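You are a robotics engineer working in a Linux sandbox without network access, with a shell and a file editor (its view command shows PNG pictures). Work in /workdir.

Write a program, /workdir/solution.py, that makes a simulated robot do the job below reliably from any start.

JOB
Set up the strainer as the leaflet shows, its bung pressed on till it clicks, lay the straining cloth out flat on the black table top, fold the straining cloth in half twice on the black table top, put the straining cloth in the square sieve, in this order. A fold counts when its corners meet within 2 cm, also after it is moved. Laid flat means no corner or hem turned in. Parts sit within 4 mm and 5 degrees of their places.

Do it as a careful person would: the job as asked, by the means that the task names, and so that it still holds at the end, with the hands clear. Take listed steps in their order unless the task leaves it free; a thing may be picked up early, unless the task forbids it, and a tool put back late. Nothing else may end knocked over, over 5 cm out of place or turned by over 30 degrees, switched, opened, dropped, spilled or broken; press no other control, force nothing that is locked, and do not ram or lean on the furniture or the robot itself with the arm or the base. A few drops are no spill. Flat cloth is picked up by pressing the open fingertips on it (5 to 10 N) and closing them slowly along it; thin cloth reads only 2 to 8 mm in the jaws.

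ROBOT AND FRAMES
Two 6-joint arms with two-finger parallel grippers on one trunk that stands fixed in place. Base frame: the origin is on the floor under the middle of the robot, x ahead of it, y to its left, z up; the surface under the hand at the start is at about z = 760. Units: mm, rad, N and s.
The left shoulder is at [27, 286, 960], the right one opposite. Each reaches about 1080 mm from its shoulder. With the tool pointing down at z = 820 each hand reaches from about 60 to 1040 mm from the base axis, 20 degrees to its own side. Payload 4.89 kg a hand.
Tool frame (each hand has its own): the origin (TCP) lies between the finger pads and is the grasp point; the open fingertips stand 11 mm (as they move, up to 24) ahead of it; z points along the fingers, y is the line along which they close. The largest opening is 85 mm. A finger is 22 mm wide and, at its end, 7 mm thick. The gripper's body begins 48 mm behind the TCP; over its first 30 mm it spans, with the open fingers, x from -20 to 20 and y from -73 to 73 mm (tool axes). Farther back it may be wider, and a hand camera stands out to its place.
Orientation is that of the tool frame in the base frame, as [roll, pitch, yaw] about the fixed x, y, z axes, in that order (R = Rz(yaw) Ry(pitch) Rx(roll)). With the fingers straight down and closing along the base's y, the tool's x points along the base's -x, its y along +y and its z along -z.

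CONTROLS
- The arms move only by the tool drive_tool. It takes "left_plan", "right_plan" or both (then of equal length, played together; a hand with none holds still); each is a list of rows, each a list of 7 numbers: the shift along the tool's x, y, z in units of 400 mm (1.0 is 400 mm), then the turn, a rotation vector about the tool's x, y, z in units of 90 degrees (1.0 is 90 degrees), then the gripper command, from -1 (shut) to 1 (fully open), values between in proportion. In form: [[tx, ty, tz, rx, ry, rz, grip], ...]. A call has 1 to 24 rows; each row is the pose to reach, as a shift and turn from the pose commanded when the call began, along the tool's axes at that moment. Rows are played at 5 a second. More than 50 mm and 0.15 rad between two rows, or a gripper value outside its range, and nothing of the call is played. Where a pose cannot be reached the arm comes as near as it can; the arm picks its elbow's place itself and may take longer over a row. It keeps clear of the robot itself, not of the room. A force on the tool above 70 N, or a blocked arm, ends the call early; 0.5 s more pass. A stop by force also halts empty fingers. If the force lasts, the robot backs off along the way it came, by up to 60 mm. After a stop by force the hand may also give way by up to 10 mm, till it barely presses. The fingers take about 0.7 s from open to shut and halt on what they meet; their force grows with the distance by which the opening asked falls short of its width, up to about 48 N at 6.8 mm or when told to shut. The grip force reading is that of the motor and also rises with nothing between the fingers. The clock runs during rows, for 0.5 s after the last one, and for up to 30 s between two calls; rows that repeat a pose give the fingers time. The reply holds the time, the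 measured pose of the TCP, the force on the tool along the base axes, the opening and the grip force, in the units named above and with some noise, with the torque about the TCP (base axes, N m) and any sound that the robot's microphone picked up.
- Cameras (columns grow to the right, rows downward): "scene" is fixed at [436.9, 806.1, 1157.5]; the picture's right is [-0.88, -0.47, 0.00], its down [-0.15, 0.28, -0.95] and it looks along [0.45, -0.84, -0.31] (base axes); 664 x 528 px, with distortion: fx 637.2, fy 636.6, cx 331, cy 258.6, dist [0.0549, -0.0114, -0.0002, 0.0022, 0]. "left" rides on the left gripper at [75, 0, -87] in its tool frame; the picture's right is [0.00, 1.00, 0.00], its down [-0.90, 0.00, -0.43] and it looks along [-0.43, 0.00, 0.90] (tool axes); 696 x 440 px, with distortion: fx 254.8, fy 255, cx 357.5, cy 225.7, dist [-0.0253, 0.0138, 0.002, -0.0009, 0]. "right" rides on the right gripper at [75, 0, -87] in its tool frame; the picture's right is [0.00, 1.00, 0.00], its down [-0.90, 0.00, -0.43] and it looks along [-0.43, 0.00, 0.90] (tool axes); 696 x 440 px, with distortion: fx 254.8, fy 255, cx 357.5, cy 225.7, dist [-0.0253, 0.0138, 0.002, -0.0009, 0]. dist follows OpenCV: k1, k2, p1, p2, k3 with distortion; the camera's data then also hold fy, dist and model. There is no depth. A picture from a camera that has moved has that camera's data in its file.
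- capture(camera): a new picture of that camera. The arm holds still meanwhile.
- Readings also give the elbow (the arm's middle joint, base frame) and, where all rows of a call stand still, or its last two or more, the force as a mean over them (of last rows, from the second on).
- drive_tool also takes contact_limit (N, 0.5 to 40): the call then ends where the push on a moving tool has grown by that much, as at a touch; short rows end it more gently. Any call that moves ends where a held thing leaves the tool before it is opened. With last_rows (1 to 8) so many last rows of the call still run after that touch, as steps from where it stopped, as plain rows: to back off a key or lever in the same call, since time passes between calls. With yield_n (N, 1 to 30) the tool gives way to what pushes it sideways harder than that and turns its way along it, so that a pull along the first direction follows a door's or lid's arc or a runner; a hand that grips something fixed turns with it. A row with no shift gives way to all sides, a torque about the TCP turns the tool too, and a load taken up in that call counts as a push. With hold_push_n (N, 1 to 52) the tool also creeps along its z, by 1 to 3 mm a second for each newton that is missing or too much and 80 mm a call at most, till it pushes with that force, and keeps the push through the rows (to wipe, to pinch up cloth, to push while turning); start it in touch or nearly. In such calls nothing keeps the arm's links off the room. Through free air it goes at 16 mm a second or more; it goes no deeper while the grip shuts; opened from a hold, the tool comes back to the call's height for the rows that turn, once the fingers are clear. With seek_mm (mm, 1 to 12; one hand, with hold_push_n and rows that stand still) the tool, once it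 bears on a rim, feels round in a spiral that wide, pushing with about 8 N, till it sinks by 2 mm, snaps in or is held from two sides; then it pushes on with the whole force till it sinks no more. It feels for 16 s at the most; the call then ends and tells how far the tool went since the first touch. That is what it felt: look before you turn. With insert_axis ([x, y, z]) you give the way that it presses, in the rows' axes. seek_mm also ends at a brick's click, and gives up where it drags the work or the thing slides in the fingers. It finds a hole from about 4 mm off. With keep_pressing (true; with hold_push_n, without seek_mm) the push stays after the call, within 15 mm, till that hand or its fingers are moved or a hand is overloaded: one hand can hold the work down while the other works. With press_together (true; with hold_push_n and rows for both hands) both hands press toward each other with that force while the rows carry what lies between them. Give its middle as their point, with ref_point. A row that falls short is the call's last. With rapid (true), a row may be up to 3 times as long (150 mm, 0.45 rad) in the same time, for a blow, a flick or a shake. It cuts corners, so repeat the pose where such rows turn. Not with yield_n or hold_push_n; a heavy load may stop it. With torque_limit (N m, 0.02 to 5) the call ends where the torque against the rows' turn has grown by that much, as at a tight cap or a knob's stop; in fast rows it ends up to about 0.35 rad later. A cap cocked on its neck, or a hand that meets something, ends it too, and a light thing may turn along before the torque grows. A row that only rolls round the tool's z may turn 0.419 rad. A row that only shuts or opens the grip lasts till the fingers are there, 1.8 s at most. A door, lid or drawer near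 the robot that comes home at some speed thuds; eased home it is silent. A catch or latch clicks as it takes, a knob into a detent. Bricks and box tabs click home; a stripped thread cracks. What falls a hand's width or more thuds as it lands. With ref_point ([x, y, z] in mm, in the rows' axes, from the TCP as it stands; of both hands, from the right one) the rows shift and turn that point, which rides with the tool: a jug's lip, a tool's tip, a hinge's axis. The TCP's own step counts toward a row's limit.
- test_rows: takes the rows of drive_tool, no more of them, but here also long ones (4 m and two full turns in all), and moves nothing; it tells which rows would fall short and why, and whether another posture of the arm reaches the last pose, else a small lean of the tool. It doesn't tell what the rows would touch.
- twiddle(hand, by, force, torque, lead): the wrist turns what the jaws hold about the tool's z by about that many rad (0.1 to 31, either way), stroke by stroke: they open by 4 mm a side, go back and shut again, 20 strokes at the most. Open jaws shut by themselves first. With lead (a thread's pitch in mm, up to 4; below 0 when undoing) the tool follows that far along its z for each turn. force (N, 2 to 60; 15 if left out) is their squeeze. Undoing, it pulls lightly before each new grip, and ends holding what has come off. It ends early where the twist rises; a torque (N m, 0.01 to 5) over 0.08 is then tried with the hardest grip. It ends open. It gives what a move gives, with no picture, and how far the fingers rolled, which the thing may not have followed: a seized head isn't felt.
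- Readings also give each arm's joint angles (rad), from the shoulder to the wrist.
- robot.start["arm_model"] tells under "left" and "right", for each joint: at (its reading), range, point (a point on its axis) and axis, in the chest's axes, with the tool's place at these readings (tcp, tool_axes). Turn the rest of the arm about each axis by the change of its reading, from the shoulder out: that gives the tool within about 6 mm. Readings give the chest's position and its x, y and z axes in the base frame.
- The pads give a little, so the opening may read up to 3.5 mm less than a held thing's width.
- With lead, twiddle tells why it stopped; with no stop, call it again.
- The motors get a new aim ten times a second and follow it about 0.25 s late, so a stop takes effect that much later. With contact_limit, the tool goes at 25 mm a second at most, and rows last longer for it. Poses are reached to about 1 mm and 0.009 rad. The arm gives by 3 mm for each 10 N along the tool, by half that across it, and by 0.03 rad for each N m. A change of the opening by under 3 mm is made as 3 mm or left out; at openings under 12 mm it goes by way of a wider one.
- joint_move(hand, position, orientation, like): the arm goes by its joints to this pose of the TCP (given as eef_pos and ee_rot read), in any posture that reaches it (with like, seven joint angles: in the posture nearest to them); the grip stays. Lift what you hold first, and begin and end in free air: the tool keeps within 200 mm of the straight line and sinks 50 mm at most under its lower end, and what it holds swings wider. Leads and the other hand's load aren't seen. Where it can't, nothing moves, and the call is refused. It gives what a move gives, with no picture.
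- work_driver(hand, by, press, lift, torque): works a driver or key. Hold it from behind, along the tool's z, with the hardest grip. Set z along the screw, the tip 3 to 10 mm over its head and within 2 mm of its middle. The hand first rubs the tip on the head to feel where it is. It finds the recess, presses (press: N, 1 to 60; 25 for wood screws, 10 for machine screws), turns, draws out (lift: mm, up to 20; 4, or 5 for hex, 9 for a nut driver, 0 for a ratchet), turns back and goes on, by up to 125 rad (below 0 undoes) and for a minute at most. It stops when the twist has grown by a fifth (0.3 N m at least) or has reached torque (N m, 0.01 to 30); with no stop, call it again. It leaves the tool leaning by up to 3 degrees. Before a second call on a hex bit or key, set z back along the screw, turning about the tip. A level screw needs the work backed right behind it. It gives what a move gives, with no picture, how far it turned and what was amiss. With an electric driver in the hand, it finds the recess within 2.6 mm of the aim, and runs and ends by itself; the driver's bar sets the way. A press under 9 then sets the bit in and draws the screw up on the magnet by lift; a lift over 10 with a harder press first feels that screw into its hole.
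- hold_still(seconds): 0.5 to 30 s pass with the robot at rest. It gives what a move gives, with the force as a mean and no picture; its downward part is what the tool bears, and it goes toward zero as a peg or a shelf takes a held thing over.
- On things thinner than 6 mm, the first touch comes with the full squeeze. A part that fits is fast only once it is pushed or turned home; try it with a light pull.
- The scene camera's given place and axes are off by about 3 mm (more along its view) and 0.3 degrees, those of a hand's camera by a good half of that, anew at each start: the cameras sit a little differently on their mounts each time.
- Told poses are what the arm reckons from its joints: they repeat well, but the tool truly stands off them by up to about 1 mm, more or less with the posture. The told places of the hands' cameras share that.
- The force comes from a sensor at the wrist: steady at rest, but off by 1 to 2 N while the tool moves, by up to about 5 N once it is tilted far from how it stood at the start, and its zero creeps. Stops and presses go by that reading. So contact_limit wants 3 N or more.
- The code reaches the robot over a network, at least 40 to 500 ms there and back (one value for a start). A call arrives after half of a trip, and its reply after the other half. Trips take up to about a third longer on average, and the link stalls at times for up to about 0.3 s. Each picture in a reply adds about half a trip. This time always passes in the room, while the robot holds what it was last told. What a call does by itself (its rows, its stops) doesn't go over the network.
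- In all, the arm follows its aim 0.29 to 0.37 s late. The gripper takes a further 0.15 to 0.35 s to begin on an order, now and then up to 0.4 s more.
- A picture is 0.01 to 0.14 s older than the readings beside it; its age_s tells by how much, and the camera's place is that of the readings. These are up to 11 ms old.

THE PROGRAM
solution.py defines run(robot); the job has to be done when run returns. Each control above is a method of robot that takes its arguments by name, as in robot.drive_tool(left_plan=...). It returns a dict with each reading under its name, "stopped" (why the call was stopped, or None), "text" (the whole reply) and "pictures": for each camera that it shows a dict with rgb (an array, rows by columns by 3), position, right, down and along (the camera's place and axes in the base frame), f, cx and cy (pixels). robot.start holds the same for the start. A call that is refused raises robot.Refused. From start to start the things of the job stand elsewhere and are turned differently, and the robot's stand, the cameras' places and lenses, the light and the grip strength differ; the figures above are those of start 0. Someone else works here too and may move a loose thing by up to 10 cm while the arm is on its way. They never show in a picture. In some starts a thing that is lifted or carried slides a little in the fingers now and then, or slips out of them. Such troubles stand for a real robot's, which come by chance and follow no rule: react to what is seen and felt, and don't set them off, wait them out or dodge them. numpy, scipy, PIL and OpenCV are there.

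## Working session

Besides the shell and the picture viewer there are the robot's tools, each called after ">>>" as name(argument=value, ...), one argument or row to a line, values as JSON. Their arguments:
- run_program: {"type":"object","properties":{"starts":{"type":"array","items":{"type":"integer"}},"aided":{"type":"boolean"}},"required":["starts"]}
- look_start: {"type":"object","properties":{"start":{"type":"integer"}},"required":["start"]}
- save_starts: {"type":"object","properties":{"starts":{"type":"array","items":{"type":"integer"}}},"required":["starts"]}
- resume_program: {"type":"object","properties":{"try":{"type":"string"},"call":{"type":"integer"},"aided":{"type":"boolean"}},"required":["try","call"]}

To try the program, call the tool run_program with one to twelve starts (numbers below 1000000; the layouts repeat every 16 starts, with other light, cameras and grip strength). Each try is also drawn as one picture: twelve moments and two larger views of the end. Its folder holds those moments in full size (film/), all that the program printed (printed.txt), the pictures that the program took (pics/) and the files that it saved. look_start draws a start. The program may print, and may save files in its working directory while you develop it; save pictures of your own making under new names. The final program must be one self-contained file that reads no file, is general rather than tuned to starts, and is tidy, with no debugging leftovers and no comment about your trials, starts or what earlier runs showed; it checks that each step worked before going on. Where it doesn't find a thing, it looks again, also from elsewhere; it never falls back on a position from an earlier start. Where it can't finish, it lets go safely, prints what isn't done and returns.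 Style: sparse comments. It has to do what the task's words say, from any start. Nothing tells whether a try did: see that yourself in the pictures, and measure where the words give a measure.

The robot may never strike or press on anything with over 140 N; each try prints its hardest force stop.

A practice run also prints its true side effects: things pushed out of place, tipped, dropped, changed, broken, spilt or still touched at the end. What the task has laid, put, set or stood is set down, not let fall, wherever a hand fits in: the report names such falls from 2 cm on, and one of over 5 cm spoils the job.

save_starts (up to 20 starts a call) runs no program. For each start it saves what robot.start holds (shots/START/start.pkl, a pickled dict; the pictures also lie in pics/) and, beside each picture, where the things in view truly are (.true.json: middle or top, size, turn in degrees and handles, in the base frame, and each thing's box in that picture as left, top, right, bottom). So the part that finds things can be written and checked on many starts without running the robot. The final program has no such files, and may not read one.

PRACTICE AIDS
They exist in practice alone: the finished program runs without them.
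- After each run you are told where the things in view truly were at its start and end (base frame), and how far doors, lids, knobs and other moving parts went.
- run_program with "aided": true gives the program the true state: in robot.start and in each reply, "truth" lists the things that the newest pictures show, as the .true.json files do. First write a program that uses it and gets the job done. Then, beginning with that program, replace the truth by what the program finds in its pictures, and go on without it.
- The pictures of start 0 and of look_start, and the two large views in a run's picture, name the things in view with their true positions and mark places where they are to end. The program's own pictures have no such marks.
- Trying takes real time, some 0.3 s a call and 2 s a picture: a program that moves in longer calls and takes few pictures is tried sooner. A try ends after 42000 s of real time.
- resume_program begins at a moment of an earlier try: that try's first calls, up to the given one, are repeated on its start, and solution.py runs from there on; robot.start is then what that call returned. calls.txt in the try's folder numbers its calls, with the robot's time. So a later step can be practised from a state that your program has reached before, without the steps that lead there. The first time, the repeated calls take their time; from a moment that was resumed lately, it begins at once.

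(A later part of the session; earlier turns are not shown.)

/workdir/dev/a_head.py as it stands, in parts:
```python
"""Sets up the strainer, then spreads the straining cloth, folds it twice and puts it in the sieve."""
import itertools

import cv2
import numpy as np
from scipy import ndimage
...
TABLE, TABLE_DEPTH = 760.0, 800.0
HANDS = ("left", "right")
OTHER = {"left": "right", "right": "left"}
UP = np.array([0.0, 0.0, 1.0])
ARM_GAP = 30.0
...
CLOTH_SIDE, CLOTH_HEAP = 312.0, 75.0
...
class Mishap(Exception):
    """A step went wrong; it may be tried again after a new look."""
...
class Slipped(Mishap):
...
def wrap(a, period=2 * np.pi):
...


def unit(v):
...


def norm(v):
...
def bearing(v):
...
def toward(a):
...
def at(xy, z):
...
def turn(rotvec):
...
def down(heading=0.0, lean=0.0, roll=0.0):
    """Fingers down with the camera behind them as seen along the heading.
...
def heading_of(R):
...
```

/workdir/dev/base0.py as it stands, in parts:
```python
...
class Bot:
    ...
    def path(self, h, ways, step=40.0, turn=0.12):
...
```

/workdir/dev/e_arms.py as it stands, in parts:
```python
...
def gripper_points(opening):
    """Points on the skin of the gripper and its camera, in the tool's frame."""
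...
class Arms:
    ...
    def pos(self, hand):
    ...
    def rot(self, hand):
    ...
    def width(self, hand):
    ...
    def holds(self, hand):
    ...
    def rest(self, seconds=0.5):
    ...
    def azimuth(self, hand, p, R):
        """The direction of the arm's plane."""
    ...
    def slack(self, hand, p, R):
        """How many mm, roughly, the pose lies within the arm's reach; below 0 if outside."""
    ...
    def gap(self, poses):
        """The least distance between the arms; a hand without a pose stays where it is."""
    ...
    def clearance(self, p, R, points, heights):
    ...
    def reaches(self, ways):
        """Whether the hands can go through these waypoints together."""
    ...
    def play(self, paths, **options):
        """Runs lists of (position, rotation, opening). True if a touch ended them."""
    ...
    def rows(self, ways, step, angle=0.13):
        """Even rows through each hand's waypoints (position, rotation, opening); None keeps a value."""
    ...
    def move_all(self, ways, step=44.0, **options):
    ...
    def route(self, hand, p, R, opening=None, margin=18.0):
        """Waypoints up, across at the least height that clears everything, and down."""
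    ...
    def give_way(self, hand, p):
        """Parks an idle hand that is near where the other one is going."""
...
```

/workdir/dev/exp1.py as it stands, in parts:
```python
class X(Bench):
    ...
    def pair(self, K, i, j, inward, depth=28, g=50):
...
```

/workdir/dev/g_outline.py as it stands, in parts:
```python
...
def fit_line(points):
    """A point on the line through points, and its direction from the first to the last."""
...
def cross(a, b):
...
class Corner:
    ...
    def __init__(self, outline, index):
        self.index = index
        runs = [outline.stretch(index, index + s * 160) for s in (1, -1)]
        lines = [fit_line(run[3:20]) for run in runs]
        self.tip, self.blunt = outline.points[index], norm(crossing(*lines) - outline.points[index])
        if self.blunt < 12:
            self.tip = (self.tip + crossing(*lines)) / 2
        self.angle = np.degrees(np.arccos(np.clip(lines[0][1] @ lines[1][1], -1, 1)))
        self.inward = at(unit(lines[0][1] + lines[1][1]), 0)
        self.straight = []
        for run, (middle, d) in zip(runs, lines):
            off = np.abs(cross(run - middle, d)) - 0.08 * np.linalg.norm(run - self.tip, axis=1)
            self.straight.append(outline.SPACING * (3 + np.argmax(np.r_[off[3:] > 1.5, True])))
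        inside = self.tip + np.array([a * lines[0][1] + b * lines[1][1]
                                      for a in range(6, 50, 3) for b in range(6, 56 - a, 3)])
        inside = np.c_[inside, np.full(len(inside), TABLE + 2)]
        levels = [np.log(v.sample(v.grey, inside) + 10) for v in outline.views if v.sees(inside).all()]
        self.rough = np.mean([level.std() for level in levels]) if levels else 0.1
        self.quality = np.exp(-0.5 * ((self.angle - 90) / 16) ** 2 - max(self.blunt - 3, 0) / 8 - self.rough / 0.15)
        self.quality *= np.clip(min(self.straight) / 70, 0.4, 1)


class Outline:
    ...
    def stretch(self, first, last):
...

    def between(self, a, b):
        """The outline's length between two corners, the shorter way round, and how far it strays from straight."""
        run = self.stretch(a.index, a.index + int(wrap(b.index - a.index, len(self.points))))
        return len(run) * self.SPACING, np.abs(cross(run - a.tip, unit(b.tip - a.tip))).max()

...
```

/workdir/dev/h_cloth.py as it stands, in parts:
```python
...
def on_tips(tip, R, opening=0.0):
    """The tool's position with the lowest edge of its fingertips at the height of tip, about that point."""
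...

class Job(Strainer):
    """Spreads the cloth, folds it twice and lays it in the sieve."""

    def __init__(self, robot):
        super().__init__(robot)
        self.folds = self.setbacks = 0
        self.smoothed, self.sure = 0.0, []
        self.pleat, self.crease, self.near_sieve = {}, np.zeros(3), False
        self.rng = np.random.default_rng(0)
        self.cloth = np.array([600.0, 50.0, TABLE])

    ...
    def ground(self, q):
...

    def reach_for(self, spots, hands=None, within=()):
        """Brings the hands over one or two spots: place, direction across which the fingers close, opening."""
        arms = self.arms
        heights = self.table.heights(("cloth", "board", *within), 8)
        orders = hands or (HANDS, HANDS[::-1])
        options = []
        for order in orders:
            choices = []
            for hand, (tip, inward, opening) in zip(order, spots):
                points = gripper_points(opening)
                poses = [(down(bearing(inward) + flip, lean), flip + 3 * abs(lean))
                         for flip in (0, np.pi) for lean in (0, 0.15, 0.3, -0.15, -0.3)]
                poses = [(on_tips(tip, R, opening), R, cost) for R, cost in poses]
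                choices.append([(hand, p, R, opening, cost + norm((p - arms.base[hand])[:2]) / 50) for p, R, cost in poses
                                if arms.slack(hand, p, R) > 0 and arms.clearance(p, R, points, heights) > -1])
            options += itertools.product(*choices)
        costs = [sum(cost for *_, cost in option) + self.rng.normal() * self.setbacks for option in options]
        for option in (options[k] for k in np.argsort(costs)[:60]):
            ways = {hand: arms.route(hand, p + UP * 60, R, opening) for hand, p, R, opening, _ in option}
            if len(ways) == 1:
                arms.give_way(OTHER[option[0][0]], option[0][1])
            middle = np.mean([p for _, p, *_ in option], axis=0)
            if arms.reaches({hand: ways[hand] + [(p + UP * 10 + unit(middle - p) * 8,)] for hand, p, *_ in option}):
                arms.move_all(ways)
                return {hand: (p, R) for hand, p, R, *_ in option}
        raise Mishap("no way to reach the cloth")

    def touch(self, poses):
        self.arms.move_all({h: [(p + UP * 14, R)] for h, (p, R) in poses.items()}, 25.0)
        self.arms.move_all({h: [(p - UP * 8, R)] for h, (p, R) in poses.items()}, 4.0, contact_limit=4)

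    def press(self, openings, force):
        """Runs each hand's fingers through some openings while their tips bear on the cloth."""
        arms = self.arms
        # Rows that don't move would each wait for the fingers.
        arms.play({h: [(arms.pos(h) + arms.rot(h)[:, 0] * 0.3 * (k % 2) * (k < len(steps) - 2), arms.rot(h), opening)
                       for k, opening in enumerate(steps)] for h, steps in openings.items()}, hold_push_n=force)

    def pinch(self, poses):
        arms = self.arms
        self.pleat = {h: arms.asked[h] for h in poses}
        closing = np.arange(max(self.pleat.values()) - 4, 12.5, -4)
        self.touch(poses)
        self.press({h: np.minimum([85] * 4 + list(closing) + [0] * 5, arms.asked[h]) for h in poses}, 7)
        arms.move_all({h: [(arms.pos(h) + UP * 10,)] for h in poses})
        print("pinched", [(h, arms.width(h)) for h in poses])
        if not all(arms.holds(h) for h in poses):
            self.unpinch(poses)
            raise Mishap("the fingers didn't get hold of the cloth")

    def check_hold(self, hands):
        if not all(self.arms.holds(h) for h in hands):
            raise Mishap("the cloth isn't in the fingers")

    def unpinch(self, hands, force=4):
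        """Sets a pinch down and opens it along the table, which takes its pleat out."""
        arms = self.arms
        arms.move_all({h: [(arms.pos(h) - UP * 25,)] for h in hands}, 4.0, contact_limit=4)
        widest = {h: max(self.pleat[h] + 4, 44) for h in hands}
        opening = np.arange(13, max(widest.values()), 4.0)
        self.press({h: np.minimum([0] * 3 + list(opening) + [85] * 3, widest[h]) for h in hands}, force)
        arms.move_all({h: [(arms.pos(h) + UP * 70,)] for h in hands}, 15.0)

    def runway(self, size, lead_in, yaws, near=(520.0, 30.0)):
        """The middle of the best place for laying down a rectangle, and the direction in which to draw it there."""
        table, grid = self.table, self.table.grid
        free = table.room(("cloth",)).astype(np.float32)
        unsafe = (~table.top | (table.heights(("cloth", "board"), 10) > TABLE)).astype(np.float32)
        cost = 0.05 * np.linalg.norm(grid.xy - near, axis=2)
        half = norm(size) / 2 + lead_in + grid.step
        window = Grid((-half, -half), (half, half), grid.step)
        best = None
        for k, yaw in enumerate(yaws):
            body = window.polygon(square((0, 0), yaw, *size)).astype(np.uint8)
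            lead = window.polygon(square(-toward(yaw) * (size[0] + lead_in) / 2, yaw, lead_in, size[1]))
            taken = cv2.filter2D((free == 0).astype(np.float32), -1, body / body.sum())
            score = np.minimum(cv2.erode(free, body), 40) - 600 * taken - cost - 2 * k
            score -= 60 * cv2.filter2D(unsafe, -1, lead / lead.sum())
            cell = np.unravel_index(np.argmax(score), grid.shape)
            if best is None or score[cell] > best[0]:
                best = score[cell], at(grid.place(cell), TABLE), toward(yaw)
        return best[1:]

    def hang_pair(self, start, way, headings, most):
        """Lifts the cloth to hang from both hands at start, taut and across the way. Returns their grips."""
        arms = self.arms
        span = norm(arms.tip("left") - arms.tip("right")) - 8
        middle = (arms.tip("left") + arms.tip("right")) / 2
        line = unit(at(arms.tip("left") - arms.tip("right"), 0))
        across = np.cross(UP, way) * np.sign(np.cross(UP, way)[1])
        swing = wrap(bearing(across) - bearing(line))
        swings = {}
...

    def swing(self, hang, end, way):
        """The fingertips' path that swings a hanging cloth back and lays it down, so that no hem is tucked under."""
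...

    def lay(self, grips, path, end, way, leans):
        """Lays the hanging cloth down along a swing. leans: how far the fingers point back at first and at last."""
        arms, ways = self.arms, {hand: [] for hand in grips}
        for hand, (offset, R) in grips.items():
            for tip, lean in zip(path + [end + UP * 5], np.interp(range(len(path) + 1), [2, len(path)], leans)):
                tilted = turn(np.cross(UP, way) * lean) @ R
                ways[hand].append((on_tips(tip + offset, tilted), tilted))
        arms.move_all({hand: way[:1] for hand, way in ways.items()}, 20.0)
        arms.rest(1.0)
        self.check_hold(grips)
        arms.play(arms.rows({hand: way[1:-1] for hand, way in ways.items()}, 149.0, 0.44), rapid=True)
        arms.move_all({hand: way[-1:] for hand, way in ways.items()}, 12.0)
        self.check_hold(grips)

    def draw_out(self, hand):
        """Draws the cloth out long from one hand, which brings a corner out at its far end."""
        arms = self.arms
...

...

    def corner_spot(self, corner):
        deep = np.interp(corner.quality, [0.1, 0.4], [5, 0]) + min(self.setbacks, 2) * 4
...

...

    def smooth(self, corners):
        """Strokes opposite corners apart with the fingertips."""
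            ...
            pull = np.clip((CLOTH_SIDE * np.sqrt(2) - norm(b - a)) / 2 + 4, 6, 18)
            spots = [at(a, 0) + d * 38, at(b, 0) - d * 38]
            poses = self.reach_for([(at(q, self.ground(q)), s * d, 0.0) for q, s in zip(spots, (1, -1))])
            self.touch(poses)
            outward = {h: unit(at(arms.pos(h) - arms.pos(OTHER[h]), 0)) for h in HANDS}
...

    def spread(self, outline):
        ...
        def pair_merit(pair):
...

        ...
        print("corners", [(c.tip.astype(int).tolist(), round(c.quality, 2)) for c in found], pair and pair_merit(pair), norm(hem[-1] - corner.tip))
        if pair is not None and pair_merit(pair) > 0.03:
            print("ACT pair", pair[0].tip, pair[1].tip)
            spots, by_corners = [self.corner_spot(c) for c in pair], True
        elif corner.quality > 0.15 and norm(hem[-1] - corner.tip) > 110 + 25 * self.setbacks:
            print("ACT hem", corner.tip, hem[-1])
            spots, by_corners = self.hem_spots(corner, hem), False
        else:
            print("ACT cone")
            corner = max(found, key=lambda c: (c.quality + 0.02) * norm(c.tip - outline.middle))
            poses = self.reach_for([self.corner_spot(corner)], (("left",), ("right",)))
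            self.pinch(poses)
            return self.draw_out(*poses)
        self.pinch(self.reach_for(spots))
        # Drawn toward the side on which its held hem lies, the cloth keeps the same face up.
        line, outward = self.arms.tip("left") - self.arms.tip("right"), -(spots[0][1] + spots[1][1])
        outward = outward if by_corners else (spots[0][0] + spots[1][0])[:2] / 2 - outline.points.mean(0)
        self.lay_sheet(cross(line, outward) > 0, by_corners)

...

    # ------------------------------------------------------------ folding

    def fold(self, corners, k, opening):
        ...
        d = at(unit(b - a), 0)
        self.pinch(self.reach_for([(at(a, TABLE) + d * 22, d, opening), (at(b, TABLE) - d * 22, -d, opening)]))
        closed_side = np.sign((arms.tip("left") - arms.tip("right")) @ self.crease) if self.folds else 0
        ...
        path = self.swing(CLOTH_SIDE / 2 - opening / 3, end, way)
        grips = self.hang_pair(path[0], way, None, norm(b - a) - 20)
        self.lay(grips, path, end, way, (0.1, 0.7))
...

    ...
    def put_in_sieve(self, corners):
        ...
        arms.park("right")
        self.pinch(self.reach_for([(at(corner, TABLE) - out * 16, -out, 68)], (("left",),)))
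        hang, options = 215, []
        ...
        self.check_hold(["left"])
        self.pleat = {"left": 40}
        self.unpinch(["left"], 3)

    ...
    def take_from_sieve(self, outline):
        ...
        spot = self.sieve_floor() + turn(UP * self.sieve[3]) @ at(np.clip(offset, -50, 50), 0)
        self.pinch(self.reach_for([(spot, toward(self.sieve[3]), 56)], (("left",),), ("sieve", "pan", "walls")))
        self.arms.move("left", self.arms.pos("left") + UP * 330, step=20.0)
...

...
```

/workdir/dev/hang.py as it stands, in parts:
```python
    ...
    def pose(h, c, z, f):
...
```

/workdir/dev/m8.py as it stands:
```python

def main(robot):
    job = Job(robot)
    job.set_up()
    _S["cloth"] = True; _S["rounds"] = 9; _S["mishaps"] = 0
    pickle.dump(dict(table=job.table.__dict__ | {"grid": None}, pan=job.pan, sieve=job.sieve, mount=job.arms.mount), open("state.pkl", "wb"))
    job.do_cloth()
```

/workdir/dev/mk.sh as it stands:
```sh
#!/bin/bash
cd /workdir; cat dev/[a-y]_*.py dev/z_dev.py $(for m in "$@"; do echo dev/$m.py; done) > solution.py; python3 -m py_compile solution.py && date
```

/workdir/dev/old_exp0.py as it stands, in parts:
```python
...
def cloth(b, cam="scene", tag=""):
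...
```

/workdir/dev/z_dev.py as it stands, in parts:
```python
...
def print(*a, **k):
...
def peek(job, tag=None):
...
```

```bash
cd /workdir; cp dev/h_cloth.py /tmp/h_cloth_043.py; python3 - <<'E'
def sub(f,a,b):
    s=open(f).read(); assert s.count(a)==1,(f,a,s.count(a)); open(f,'w').write(s.replace(a,b))
def between(f,a,b,new):
    s=open(f).read(); i=s.index(a); j=s.index(b,i); open(f,'w').write(s[:i]+new+s[j:])
f='dev/g_outline.py'
sub(f,'''        self.inward = at(unit(lines[0][1] + lines[1][1]), 0)
''','''        self.hems = [at(d, 0) for _, d in lines]
        self.inward = unit(sum(self.hems))
''')
sub(f,'''    def between(self, a, b):
        """The outline's length between two corners, the shorter way round, and how far it strays from straight."""
        run = self.stretch(a.index, a.index + int(wrap(b.index - a.index, len(self.points))))
''','''    def steps(self, a, b):
        return int(wrap(b.index - a.index, len(self.points)))

    def between(self, a, b):
        """The outline's length between two corners, the shorter way round, and how far it strays from straight."""
        run = self.stretch(a.index, a.index + self.steps(a, b))
''')
f='dev/h_cloth.py'
sub(f,'''class Job(Strainer):''','''@dataclass
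class Spot:
    """Where to pinch. The fingers close across the ridge; the one on the side of still stays in place."""

    place: np.ndarray
    ridge: np.ndarray
    opening: float
    hem: np.ndarray = None
    still: np.ndarray = None
    cost: float = 0.0


class Job(Strainer):''')
sub(f,"self.pleat, self.crease","self.spots, self.crease")
between(f,'    def reach_for(','    def touch(','''    def poses_over(self, hand, spot, heights):
        arms, points = self.arms, gripper_points(spot.opening)
        place = spot.place + UP * (self.ground(spot.place) - TABLE)
        for flip, lean in itertools.product((0, np.pi), (0, 0.15, 0.3, -0.15, -0.3)):
            R = down(bearing(spot.ridge) + flip, lean)
            p = on_tips(place, R, spot.opening)
            if arms.slack(hand, p, R) > 0 and arms.clearance(p, R, points, heights) > -1:
                twist = abs(wrap(heading_of(R) - arms.azimuth(hand, p, R)))
                yield hand, p, R, spot, spot.cost + twist + 3 * abs(lean) + norm((p - arms.base[hand])[:2]) / 50

    def reach_for(self, choices, orders=(HANDS, HANDS[::-1]), within=()):
        """Brings one or two hands over the best of the spots from which each may choose."""
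        arms = self.arms
        heights = self.table.heights(("cloth", "board", *within), 8)
        options = [option for order in orders for option in itertools.product(*(
            [pose for spot in spots for pose in self.poses_over(hand, spot, heights)] for hand, spots in zip(order, choices)))]
        costs = [sum(cost for *_, cost in option) + self.rng.normal() * self.setbacks for option in options]
        for option in (options[k] for k in np.argsort(costs)[:300]):
            poses = {hand: (p, R) for hand, p, R, *_ in option}
            if len(poses) == 1:
                arms.give_way(OTHER[option[0][0]], option[0][1])
            shut = {hand: (p + self.shift(spot, R, spot.opening), R) for hand, p, R, spot, _ in option}
            if arms.gap(shut) < ARM_GAP:
                continue
            ways = {hand: arms.route(hand, p + UP * 60, R, spot.opening) for hand, p, R, spot, _ in option}
            if arms.reaches({hand: way + [(poses[hand][0] + UP * 10,)] for hand, way in ways.items()}):
                arms.move_all(ways)
                self.spots = {hand: spot for hand, _, _, spot, _ in option}
                self.stills = {hand: R.T @ self.shift(spot, R, 1) for hand, _, R, spot, _ in option}
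                return poses
        raise Mishap("no way to reach the cloth")

    @staticmethod
    def shift(spot, R, closed):
        return np.zeros(3) if spot.still is None else R[:, 1] * np.sign(R[:, 1] @ spot.still) * closed / 2

''')
between(f,'    def press(','    def runway(','''    def press(self, openings, force):
        """Runs each hand's fingers through some openings while their tips bear on the cloth."""
        arms, paths = self.arms, {}
        for hand, steps in openings.items():
            p, R = arms.pos(hand), arms.rot(hand)
            closed = steps[0] - np.r_[steps[0], steps[:-1]]
            # Rows that don't move would each wait for the fingers.
            paths[hand] = [(p + R @ self.stills[hand] * closed[k] + R[:, 0] * 0.3 * (k % 2) * (k < len(steps) - 2), R, opening)
                           for k, opening in enumerate(steps)]
        arms.play(paths, hold_push_n=force)

    def pinch(self, poses):
        arms = self.arms
        self.touch(poses)
        for _ in range(4):
            first = {h: min(self.spots[h].opening, round(arms.width(h) + 2)) for h in poses}
            closing = np.arange(max(first.values()) - 4, 12.5, -4)
            try:
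                self.press({h: np.minimum([85] * 4 + list(closing) + [0] * 5, first[h] * (first[h] > 12)) for h in poses}, 7)
                arms.move_all({h: [(arms.pos(h) + UP * 10,)] for h in poses})
                break
            except Slipped:
                continue
        print("pinched", [(h, arms.width(h)) for h in poses])
        if not all(arms.holds(h) for h in poses):
            self.unpinch(poses)
            raise Mishap("the fingers didn't get hold of the cloth")

    def check_hold(self, hands):
        if not all(self.arms.holds(h) for h in hands):
            raise Slipped("the cloth isn't in the fingers")

    def unpinch(self, hands, force=4):
        """Sets a pinch down and opens it along the table, which takes its pleat out."""
        arms = self.arms
        widest = {h: max(self.spots[h].opening + 4, 44) for h in hands}
        opening = np.arange(13, max(widest.values()), 4.0)
        with suppress(Slipped):
            arms.move_all({h: [(arms.pos(h) - UP * 25,)] for h in hands}, 4.0, contact_limit=4)
            self.press({h: np.minimum([0] * 3 + list(opening) + [85] * 3, widest[h]) for h in hands}, force)
        if min(arms.asked[h] - arms.width(h) < -3 or arms.width(h) for h in hands) < 40:
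            arms.play({h: [(arms.pos(h), arms.rot(h), widest[h])] * 3 for h in hands})
        arms.move_all({h: [(arms.pos(h) + UP * 70,)] for h in hands}, 15.0)

'''.replace("min(arms.asked[h] - arms.width(h) < -3 or arms.width(h) for h in hands) < 40","min(arms.width(h) for h in hands) < 40"))
between(f,'    def hang_pair(','    def swing(','''    def apart(self, tips, uprights, lean=0.0):
        """Poses on these fingertips, leaning away from each other by so much."""
        poses = {}
        for hand in HANDS:
            R = turn(np.cross(UP, unit(at(tips[hand] - tips[OTHER[hand]], 0))) * lean) @ uprights[hand]
            poses[hand] = on_tips(tips[hand], R), R
        return poses

    def spaced(self, stages):
        """Waypoints through stages of (fingertips, rotations), with the least lean that keeps the arms apart."""
        for lean in (0, 0.1, 0.2, 0.3, 0.4):
            poses = [self.apart(*stage, lean) for stage in stages]
            if min(self.arms.gap(pose) for pose in poses) > ARM_GAP:
                break
        return {hand: [pose[hand] for pose in poses] for hand in HANDS}

    def hang_pair(self, start, way, most):
        """Lifts the cloth to hang from both hands at start, taut and across the way. Returns their grips."""
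        arms = self.arms
        span = norm(arms.tip("left") - arms.tip("right")) - 8
        middle = (arms.tip("left") + arms.tip("right")) / 2
        line = unit(at(arms.tip("left") - arms.tip("right"), 0))
        across = np.cross(UP, way) * np.sign(np.cross(UP, way)[1])
        swing = wrap(bearing(across) - bearing(line))
        swings = {}
        for h, s in zip(HANDS, (1, -1)):
            now, there = arms.azimuth(h, arms.pos(h), arms.rot(h)), arms.azimuth(h, start + s * across * 100, down())
            twist = wrap(heading_of(arms.rot(h)) - now) + wrap(now - there)
            swings[h] = np.clip(twist + swing + wrap(bearing(-s * line) - bearing(self.spots[h].hem)), -2.6, 2.6) - twist

        def stage(carried, lifted, turned, span):
            centre = at(middle + (start - middle) * carried, middle[2] + (start[2] - middle[2]) * lifted)
            return ({h: centre + s * turn(UP * swing * turned) @ line * span / 2 for h, s in zip(HANDS, (1, -1))},
                    {h: down(heading_of(arms.rot(h)) + swings[h] * turned) for h in HANDS})

        early = np.interp(middle[0] - start[0], [100, 250], [0, 0.4])
        shares = (early, 0.6, 0), (0.5, 0.8, 0.25), (0.7, 1, 0.5), (0.85, 1, 0.75), (1, 1, 1)
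        taut = stage(1, 1, 1, max(most, span + 20))
        ways = self.spaced([stage(*share, span) for share in shares] + [taut])
        arms.move_all({h: way[:-1] for h, way in ways.items()}, 20.0)
        self.check_hold(HANDS)
        arms.move_all({h: way[-1:] for h, way in ways.items()}, 3.0, contact_limit=3.5)
        span = norm(arms.tip("left") - arms.tip("right")) - 6
        print("span", span)
        peek(self, "hang")
        return {h: (s * across * span / 2, taut[1][h]) for h, s in zip(HANDS, (1, -1))}

''')
between(f,'    def lay(','    def draw_out(','''    def lay(self, grips, path, end, way, leans):
        """Lays the hanging cloth down along a swing. leans: how far the fingers point back at first and at last."""
        arms = self.arms
        ways = self.spaced([({h: tip + offset for h, (offset, _) in grips.items()},
                             {h: turn(np.cross(UP, way) * lean) @ R for h, (_, R) in grips.items()})
                            for tip, lean in zip(path + [end + UP * 5], np.interp(range(len(path) + 1), [2, len(path)], leans))])
        arms.move_all({hand: way[:1] for hand, way in ways.items()}, 20.0)
        arms.rest(1.0)
        self.check_hold(HANDS)
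        arms.play(arms.rows({hand: way[1:-1] for hand, way in ways.items()}, 149.0, 0.44), rapid=True)
        arms.move_all({hand: way[-1:] for hand, way in ways.items()}, 12.0)
        self.check_hold(HANDS)

''')
between(f,'    def corner_spot(','    def smooth(','''    def corner_spots(self, corner, held):
        """Pinches at a corner with their ridge along one of its hems, where the cloth folds most readily."""
        hem, side = corner.hems[held], corner.hems[1 - held]
        deep = np.interp(corner.quality, [0.1, 0.4], [5, 0]) + min(self.setbacks, 2) * 3
        tip = at(corner.tip, TABLE)
        return [Spot(tip + hem * (19 + deep) + side * (13 + deep), side, 36 + deep, hem, hem),
                Spot(tip + hem * (20 + deep) + side * (21 + deep), hem, 38 + deep, hem, cost=4)]

    def hem_spots(self, corner, hem):
        """Pinches at a corner and near the end of a stretch of the outline that begins there."""
        middle, d = fit_line(hem[-22:-4])
        side = np.array([-d[1], d[0]]) * np.sign(cross(hem[12] - hem[0], corner.inward))
        first = at(corner.tip, TABLE) + corner.inward * 30
        second = at(middle + d * max(0, 120 - norm(middle - corner.tip)) + side * 22, TABLE)
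        line = unit(second - first)
        return [[Spot(first, line, 38, line)], [Spot(second, -line, 38, -line)]]

    def lay_sheet(self, inward):
        """Lays out what both hands have pinched, drawing it toward the robot or away from it."""
        centre, way = self.runway((CLOTH_SIDE, CLOTH_SIDE), 80, np.pi * inward + np.radians([0, 8, -8, 16, -16, 25, -25]))
        end, hang = centre + way * (CLOTH_SIDE / 2 - 14), CLOTH_SIDE - 18
        grips = self.hang_pair(self.swing(hang, end, way)[0], way, 420)
        span = 2 * norm(grips["left"][0])
        self.lay(grips, self.swing(hang + np.clip(0.4 * (220 - span), 0, 50), end, way), end, way, (0.3, 0))
        self.cloth = centre
        self.sure = [end + unit(offset) * 150 for offset, _ in grips.values() if 215 < span < 285]
        self.unpinch(HANDS)

''')
sub(f,'''            poses = self.reach_for([(at(q, self.ground(q)), s * d, 0.0) for q, s in zip(spots, (1, -1))])
''','''            poses = self.reach_for([[Spot(q, d, 0.0)] for q in spots])
''')
sub(f,"spots = [at(a, 0) + d * 38, at(b, 0) - d * 38]","spots = [at(a, TABLE) + d * 38, at(b, TABLE) - d * 38]")
between(f,'        if pair is not None and pair_merit(pair) > 0.03:','    # ------------------------------------------------------------ folding','''        if pair is not None and pair_merit(pair) > 0.03:
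            print("ACT pair", pair[0].tip, pair[1].tip)
            choices = [self.corner_spots(a, int(outline.steps(a, b) < 0)) for a, b in (pair, pair[::-1])]
        else:
            if corner.quality < 0.15 or norm(hem[-1] - corner.tip) < 110 + 25 * self.setbacks:
                print("ACT bulge")
                corner = max(found, key=lambda c: (c.quality + 0.02) * norm(c.tip - outline.middle))
                hem = outline.to_bulge(corner, self.rng)
            print("ACT hem", corner.tip, hem[-1])
            choices = self.hem_spots(corner, hem)
        self.pinch(self.reach_for(choices))
        # Drawn toward the side on which its held hem lies, the cloth keeps the same face up.
        left, right = (self.spots[h].place[:2] for h in HANDS)
        self.lay_sheet(cross(left - right, (left + right) / 2 - outline.points.mean(0)) > 0)

''')
sub(f,"self.pinch(self.reach_for([(at(a, TABLE) + d * 22, d, opening), (at(b, TABLE) - d * 22, -d, opening)]))",
 "self.pinch(self.reach_for([[Spot(at(q, TABLE) + e * 22, e, opening, e)] for q, e in ((a, d), (b, -d))]))")
sub(f,"self.hang_pair(path[0], way, None, norm(b - a) - 20)","self.hang_pair(path[0], way, norm(b - a) - 20)")
sub(f,'''self.reach_for([(at(corner, TABLE) - out * 16, -out, 68)], (("left",),))''','''self.reach_for([[Spot(at(corner, TABLE) - out * 16, out, 68)]], [("left",)])''')
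sub(f,'''        self.pleat = {"left": 40}
''','''        self.spots["left"].opening = 40
''')
sub(f,'''self.reach_for([(spot, toward(self.sieve[3]), 56)], (("left",),), ("sieve", "pan", "walls"))''','''self.reach_for([[Spot(spot, toward(self.sieve[3]), 56)]], [("left",)], ("sieve", "pan", "walls"))''')
sub(f,"self.spots, self.crease, self.near_sieve = {}, np.zeros(3), False","self.spots, self.stills = {}, {}\n        self.crease, self.near_sieve = np.zeros(3), False")
sub('dev/a_head.py','import itertools\n','import itertools\nfrom contextlib import suppress\nfrom dataclasses import dataclass\n')
sub('dev/g_outline.py','''    def steps(self''','''    def to_bulge(self, corner, rng):
        """The outline from a corner to a place that stands well out to one side of it."""
        offsets = self.points - corner.tip
        score = np.abs(cross(offsets, unit(offsets.mean(0)))) + 25 * np.sign(cross(offsets, offsets.mean(0))) * rng.normal()
        score -= np.maximum(np.abs(np.linalg.norm(offsets, axis=1) - rng.uniform(170, 250)) - 30, 0)
        count = int(wrap(np.argmax(score) - corner.index, len(self.points)))
        return self.stretch(corner.index, corner.index + np.sign(count) * max(abs(count) + 13, 40))

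    def steps(self''')
E
cat dev/st.py; cat dev/stdata.py | cut -c1-200
```

```text
import sys,base64,zlib,os
exec(open('/workdir/dev/t.py').read())
d='/workdir/runs/'+sys.argv[1]
if os.path.exists(d+'/state.pkl'): st=pickle.load(open(d+'/state.pkl','rb'))
else:
    r=Run(d);t=table_of(r);b=Bench.__new__(Bench);b.table=t
    tr={x['name']:x for m in r.meta for x in (m['truth'] or []) if 'centre' in x}
    yaw=lambda x:np.radians([v for k,v in x.items() if 'turn' in k or 'yaw' in k][0])
    pan=np.r_[tr['straining pan']['centre'][:2],yaw(tr['straining pan'])];b.set_pan(pan)
    b.note_loose_things([r[n] for n in range(1,5)])
    sv=np.r_[tr['square sieve']['centre'][:2],844.5,pan[2],0,0]
    st=dict(table=t.__dict__|{'grid':None},pan=pan,sieve=sv,mount={m['cam']:m['mount'] for m in r.meta})
st['table']['leaflet']=st['table']['leaflet'].round()
open('/workdir/dev/stdata.py','w').write('''
def resumed(robot):
    import zlib, base64
    st = pickle.loads(zlib.decompress(base64.b64decode(%r)))
    job = Job(robot)
    job.table.__dict__.update(st["table"] | {"grid": job.table.grid})
    job.pan, job.sieve, job.arms.mount = st["pan"], st["sieve"], st["mount"]
    job.table.mark("sieve", square(job.sieve, job.sieve[3], SIEVE_SIDE), job.sieve[2] - TABLE + 2)
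    pickle.dump(st, open("state.pkl", "wb"))
    _S["cloth"] = True
    return job
''' % base64.b64encode(zlib.compress(pickle.dumps(st))))

def resumed(robot):
    import zlib, base64
    st = pickle.loads(zlib.decompress(base64.b64decode(b'eJzt3U+M5vd9F/BnduO4sozU0C0EgdAKkLWgKjik0FAKmdgQFw+7FEMglNKs138ybjZe11k3itVIz8XrbLUHpDwWEhLqCjgAF5DgwAHJI06cIAeKhLiskOCAxAUhFVVIZrPrlMbOz5+ZZz5
    job = Job(robot)
    job.table.__dict__.update(st["table"] | {"grid": job.table.grid})
    job.pan, job.sieve, job.arms.mount = st["pan"], st["sieve"], st["mount"]
    job.table.mark("sieve", square(job.sieve, job.sieve[3], SIEVE_SIDE), job.sieve[2] - TABLE + 2)
    pickle.dump(st, open("state.pkl", "wb"))
    _S["cloth"] = True
    return job
```

```bash
cd /workdir; sed -i 's/_S\["rounds"\] = 9/_S["rounds"] = 11/' dev/m8.py; dev/mk.sh m8; python3 -m pyflakes solution.py 2>/dev/null | head
```

```text
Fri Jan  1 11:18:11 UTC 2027
```

>>> run_program(
  starts=[12,9,10,14,3,0],
  aided=true,
)

```text
start 12: the program ran to its end; ended at 716 s after 379 calls; force stops 0; side effects: none; picture: runs/045_start12/film.png
truly, at the start (base frame, mm): straining pan middle [727.0, 451.0, 790.0], turned 103.0 degrees; support bar middle [528.0, -228.0, 781.0], turned -103.0 degrees; support bar middle [572.0, -239.0, 781.0], turned -103.0 degrees; support bar middle [617.0, -250.0, 781.0], turned -103.0 degrees; square sieve middle [807.0, -313.0, 786.0], turned 33.0 degrees; drain bung middle [527.0, 192.0, 772.0], turned -175.0 degrees; straining cloth middle [718.0, 46.0, 780.0], its own corners [[692.0, 30.0, 761.0], [756.0, -39.0, 761.0], [773.0, 38.0, 816.0], [611.0, 144.0, 761.0]], 23% lying open; black table top top [725.0, 100.0, 760.0], turned 0.0 degrees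; square sieve top [807.0, -313.0, 772.0], turned 33.0 degrees; sieve board middle [691.0, -268.0, 768.0], turned -103.0 degrees; aluminium guide bar middle [750.0, 630.0, 769.0], turned -2.0 degrees
truly, at the end (base frame, mm): straining pan middle [727.0, 451.0, 790.0], turned 103.0 degrees; support bar middle [659.0, 437.0, 803.0], turned -78.0 degrees; support bar middle [727.0, 451.0, 803.0], turned -78.0 degrees; support bar middle [794.0, 466.0, 803.0], turned -77.0 degrees; square sieve middle [726.0, 451.0, 827.0], turned 13.0 degrees; straining cloth middle [603.0, 101.0, 765.0], its own corners [[667.0, 211.0, 773.0], [559.0, 182.0, 761.0], [459.0, -46.0, 761.0], [703.0, -52.0, 763.0]], 66% lying open; black table top top [725.0, 100.0, 760.0], turned 0.0 degrees; square sieve top [726.0, 451.0, 813.0], turned 103.0 degrees; sieve board middle [691.0, -268.0, 768.0], turned -103.0 degrees; strainer leaflet middle [1027.0, 112.0, 893.0], turned -89.0 degrees; aluminium guide bar middle [750.0, 630.0, 769.0], turned -2.0 degrees
<run_path>.GiveUp: no success with the cloth

start 9: the program ran to its end; ended at 676 s after 364 calls; force stops 0; side effects: none; picture: runs/045_start9/film.png
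truly, at the start (base frame, mm): straining pan middle [709.0, 381.0, 790.0], turned 85.0 degrees; support bar middle [436.0, -344.0, 781.0], turned -92.0 degrees; support bar middle [481.0, -345.0, 781.0], turned -92.0 degrees; support bar middle [527.0, -347.0, 781.0], turned -92.0 degrees; square sieve middle [721.0, -437.0, 786.0], turned -57.0 degrees; drain bung middle [530.0, 333.0, 772.0], turned -34.0 degrees; straining cloth middle [670.0, -17.0, 781.0], its own corners [[660.0, -47.0, 767.0], [764.0, -8.0, 774.0], [735.0, 29.0, 761.0], [525.0, -21.0, 761.0]], 28% lying open; black table top top [625.0, 50.0, 760.0], turned 0.0 degrees; square sieve top [721.0, -437.0, 772.0], turned -57.0 degrees; sieve board middle [603.0, -349.0, 768.0], turned -92.0 degrees; aluminium guide bar middle [650.0, 580.0, 769.0], turned -2.0 degrees; strainer leaflet middle [916.0, -45.0, 893.0], turned -89.0 degrees
truly, at the end (base frame, mm): straining pan middle [709.0, 381.0, 790.0], turned 85.0 degrees; support bar middle [779.0, 376.0, 803.0], turned -94.0 degrees; support bar middle [709.0, 381.0, 803.0], turned -95.0 degrees; support bar middle [640.0, 386.0, 803.0], turned -95.0 degrees; square sieve middle [708.0, 380.0, 827.0], turned -95.0 degrees; straining cloth middle [511.0, 29.0, 762.0], its own corners [[362.0, 165.0, 761.0], [369.0, -127.0, 761.0], [671.0, -120.0, 761.0], [654.0, 192.0, 764.0]], 94% lying open; black table top top [625.0, 50.0, 760.0], turned 0.0 degrees; square sieve top [708.0, 380.0, 813.0], turned 85.0 degrees; sieve board middle [603.0, -349.0, 768.0], turned -92.0 degrees
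<run_path>.GiveUp: no success with the cloth

start 10: the program ran to its end; ended at 725 s after 373 calls; force stops 0; side effects: none; picture: runs/045_start10/film.png
truly, at the start (base frame, mm): straining pan middle [518.0, 347.0, 790.0], turned 6.0 degrees; support bar middle [401.0, -375.0, 781.0], turned -80.0 degrees; support bar middle [446.0, -367.0, 781.0], turned -80.0 degrees; support bar middle [491.0, -358.0, 781.0], turned -80.0 degrees; square sieve middle [719.0, -381.0, 786.0], turned -30.0 degrees; drain bung middle [409.0, 85.0, 772.0], turned 19.0 degrees; straining cloth middle [664.0, 48.0, 779.0], its own corners [[634.0, 30.0, 761.0], [719.0, 2.0, 761.0], [773.0, 80.0, 761.0], [589.0, 144.0, 761.0]], 27% lying open; black table top top [625.0, 100.0, 760.0], turned 0.0 degrees; square sieve top [719.0, -381.0, 772.0], turned -30.0 degrees; sieve board middle [566.0, -345.0, 768.0], turned -80.0 degrees; aluminium guide bar middle [650.0, 630.0, 769.0], turned -2.0 degrees; strainer leaflet middle [868.0, 82.0, 893.0], turned -94.0 degrees
truly, at the end (base frame, mm): straining pan middle [518.0, 348.0, 790.0], turned 6.0 degrees; support bar middle [526.0, 278.0, 803.0], turned -174.0 degrees; support bar middle [517.0, 348.0, 803.0], turned -174.0 degrees; support bar middle [511.0, 418.0, 803.0], turned -174.0 degrees; square sieve middle [521.0, 347.0, 827.0], turned 6.0 degrees; straining cloth middle [501.0, 21.0, 762.0], its own corners [[345.0, 170.0, 761.0], [353.0, -125.0, 761.0], [661.0, -134.0, 763.0], [650.0, 164.0, 761.0]], 93% lying open; black table top top [625.0, 100.0, 760.0], turned 0.0 degrees; square sieve top [521.0, 347.0, 813.0], turned 6.0 degrees; sieve board middle [566.0, -344.0, 768.0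], turned -80.0 degrees; strainer leaflet middle [868.0, 82.0, 893.0], turned -94.0 degrees
<run_path>.GiveUp: no success with the cloth

start 14: the program ran to its end; ended at 403 s after 242 calls; force stops 0; side effects: none; picture: runs/045_start14/film.png
truly, at the start (base frame, mm): straining pan middle [761.0, 275.0, 790.0], turned -25.0 degrees; support bar middle [647.0, -467.0, 781.0], turned -83.0 degrees; support bar middle [692.0, -462.0, 781.0], turned -83.0 degrees; support bar middle [738.0, -457.0, 781.0], turned -83.0 degrees; square sieve middle [923.0, -453.0, 786.0], turned -20.0 degrees; drain bung middle [536.0, 3.0, 772.0], turned 159.0 degrees; straining cloth middle [807.0, -68.0, 777.0], its own corners [[798.0, -100.0, 761.0], [885.0, -118.0, 761.0], [905.0, -25.0, 761.0], [662.0, -38.0, 761.0]], 32% lying open; black table top top [775.0, -50.0, 760.0], turned 0.0 degrees; square sieve top [923.0, -453.0, 772.0], turned -20.0 degrees; sieve board middle [813.0, -448.0, 768.0], turned -83.0 degrees; aluminium guide bar middle [800.0, 480.0, 769.0], turned -2.0 degrees
truly, at the end (base frame, mm): straining pan middle [761.0, 275.0, 790.0], turned -25.0 degrees; support bar middle [731.0, 212.0, 803.0], turned 155.0 degrees; support bar middle [762.0, 275.0, 803.0], turned -25.0 degrees; support bar middle [791.0, 338.0, 803.0], turned -26.0 degrees; square sieve middle [762.0, 274.0, 827.0], turned -25.0 degrees; straining cloth middle [807.0, -68.0, 777.0], its own corners [[798.0, -100.0, 761.0], [885.0, -118.0, 761.0], [905.0, -25.0, 761.0], [662.0, -38.0, 761.0]], 32% lying open; black table top top [775.0, -50.0, 760.0], turned 0.0 degrees; square sieve top [762.0, 274.0, 813.0], turned -25.0 degrees; strainer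 leaflet middle [1065.0, 7.0, 893.0], turned -90.0 degrees; sieve board middle [814.0, -448.0, 768.0], turned -83.0 degrees
<run_path>.GiveUp: dev cap

start 3: the program ran to its end; ended at 613 s after 293 calls; force stops 0; side effects: none; picture: runs/045_start3/film.png
truly, at the start (base frame, mm): straining pan middle [806.0, 313.0, 790.0], turned 170.0 degrees; support bar middle [518.0, -417.0, 781.0], turned -77.0 degrees; support bar middle [563.0, -406.0, 781.0], turned -77.0 degrees; support bar middle [608.0, -396.0, 781.0], turned -77.0 degrees; square sieve middle [835.0, -387.0, 786.0], turned -166.0 degrees; drain bung middle [940.0, 148.0, 772.0], turned 103.0 degrees; straining cloth middle [765.0, -6.0, 777.0], its own corners [[744.0, -32.0, 761.0], [857.0, -81.0, 776.0], [890.0, 14.0, 762.0], [640.0, 73.0, 761.0]], 33% lying open; black table top top [775.0, 50.0, 760.0], turned 0.0 degrees; square sieve top [835.0, -387.0, 772.0], turned -166.0 degrees; sieve board middle [682.0, -378.0, 768.0], turned -77.0 degrees
truly, at the end (base frame, mm): straining pan middle [806.0, 313.0, 790.0], turned 170.0 degrees; support bar middle [795.0, 245.0, 803.0], turned 171.0 degrees; support bar middle [806.0, 313.0, 803.0], turned 170.0 degrees; support bar middle [817.0, 383.0, 803.0], turned 170.0 degrees; square sieve middle [807.0, 312.0, 827.0], turned 171.0 degrees; straining cloth middle [807.0, 298.0, 824.0], its own corners [[734.0, 223.0, 829.0], [727.0, 233.0, 814.0], [738.0, 264.0, 813.0], [753.0, 219.0, 836.0]], 24% lying open; black table top top [775.0, 50.0, 760.0], turned 0.0 degrees; square sieve top [807.0, 312.0, 813.0], turned 171.0 degrees; sieve board middle [682.0, -378.0, 768.0], turned -77.0 degrees; aluminium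 guide bar middle [800.0, 580.0, 769.0], turned -2.0 degrees; strainer leaflet middle [1074.0, 44.0, 893.0], turned -91.0 degrees

start 0: the program ran to its end; ended at 926 s after 443 calls; force stops 0; side effects: none; picture: runs/045_start0/film.png
truly, at the start (base frame, mm): straining pan middle [820.0, 320.0, 790.0], turned 2.0 degrees; support bar middle [642.0, -408.0, 781.0], turned -94.0 degrees; support bar middle [688.0, -412.0, 781.0], turned -94.0 degrees; support bar middle [734.0, -415.0, 781.0], turned -94.0 degrees; square sieve middle [981.0, -441.0, 786.0], turned -36.0 degrees; drain bung middle [611.0, 17.0, 772.0], turned -37.0 degrees; straining cloth middle [704.0, -49.0, 781.0], its own corners [[677.0, -96.0, 761.0], [776.0, -86.0, 761.0], [753.0, -32.0, 826.0], [560.0, -20.0, 761.0]], 21% lying open; black table top top [775.0, 0.0, 760.0], turned 0.0 degrees; square sieve top [981.0, -441.0, 772.0], turned -36.0 degrees; sieve board middle [809.0, -421.0, 768.0], turned -94.0 degrees
truly, at the end (base frame, mm): straining pan middle [828.0, 339.0, 790.0], turned -3.0 degrees; support bar middle [824.0, 269.0, 803.0], turned 177.0 degrees; support bar middle [827.0, 339.0, 803.0], turned 177.0 degrees; support bar middle [831.0, 409.0, 803.0], turned 177.0 degrees; square sieve middle [831.0, 343.0, 827.0], turned 87.0 degrees; straining cloth middle [650.0, -1.0, 765.0], its own corners [[760.0, -125.0, 761.0], [732.0, 155.0, 761.0], [480.0, 113.0, 762.0], [626.0, -92.0, 760.0]], 70% lying open; black table top top [775.0, 0.0, 760.0], turned 0.0 degrees; square sieve top [831.0, 343.0, 813.0], turned -3.0 degrees; sieve board middle [809.0, -421.0, 768.0], turned -94.0 degrees; strainer leaflet middle [1070.0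, 33.0, 893.0], turned -91.0 degrees; aluminium guide bar middle [800.0, 530.0, 769.0], turned -2.0 degrees
<run_path>.GiveUp: no success with the cloth
```

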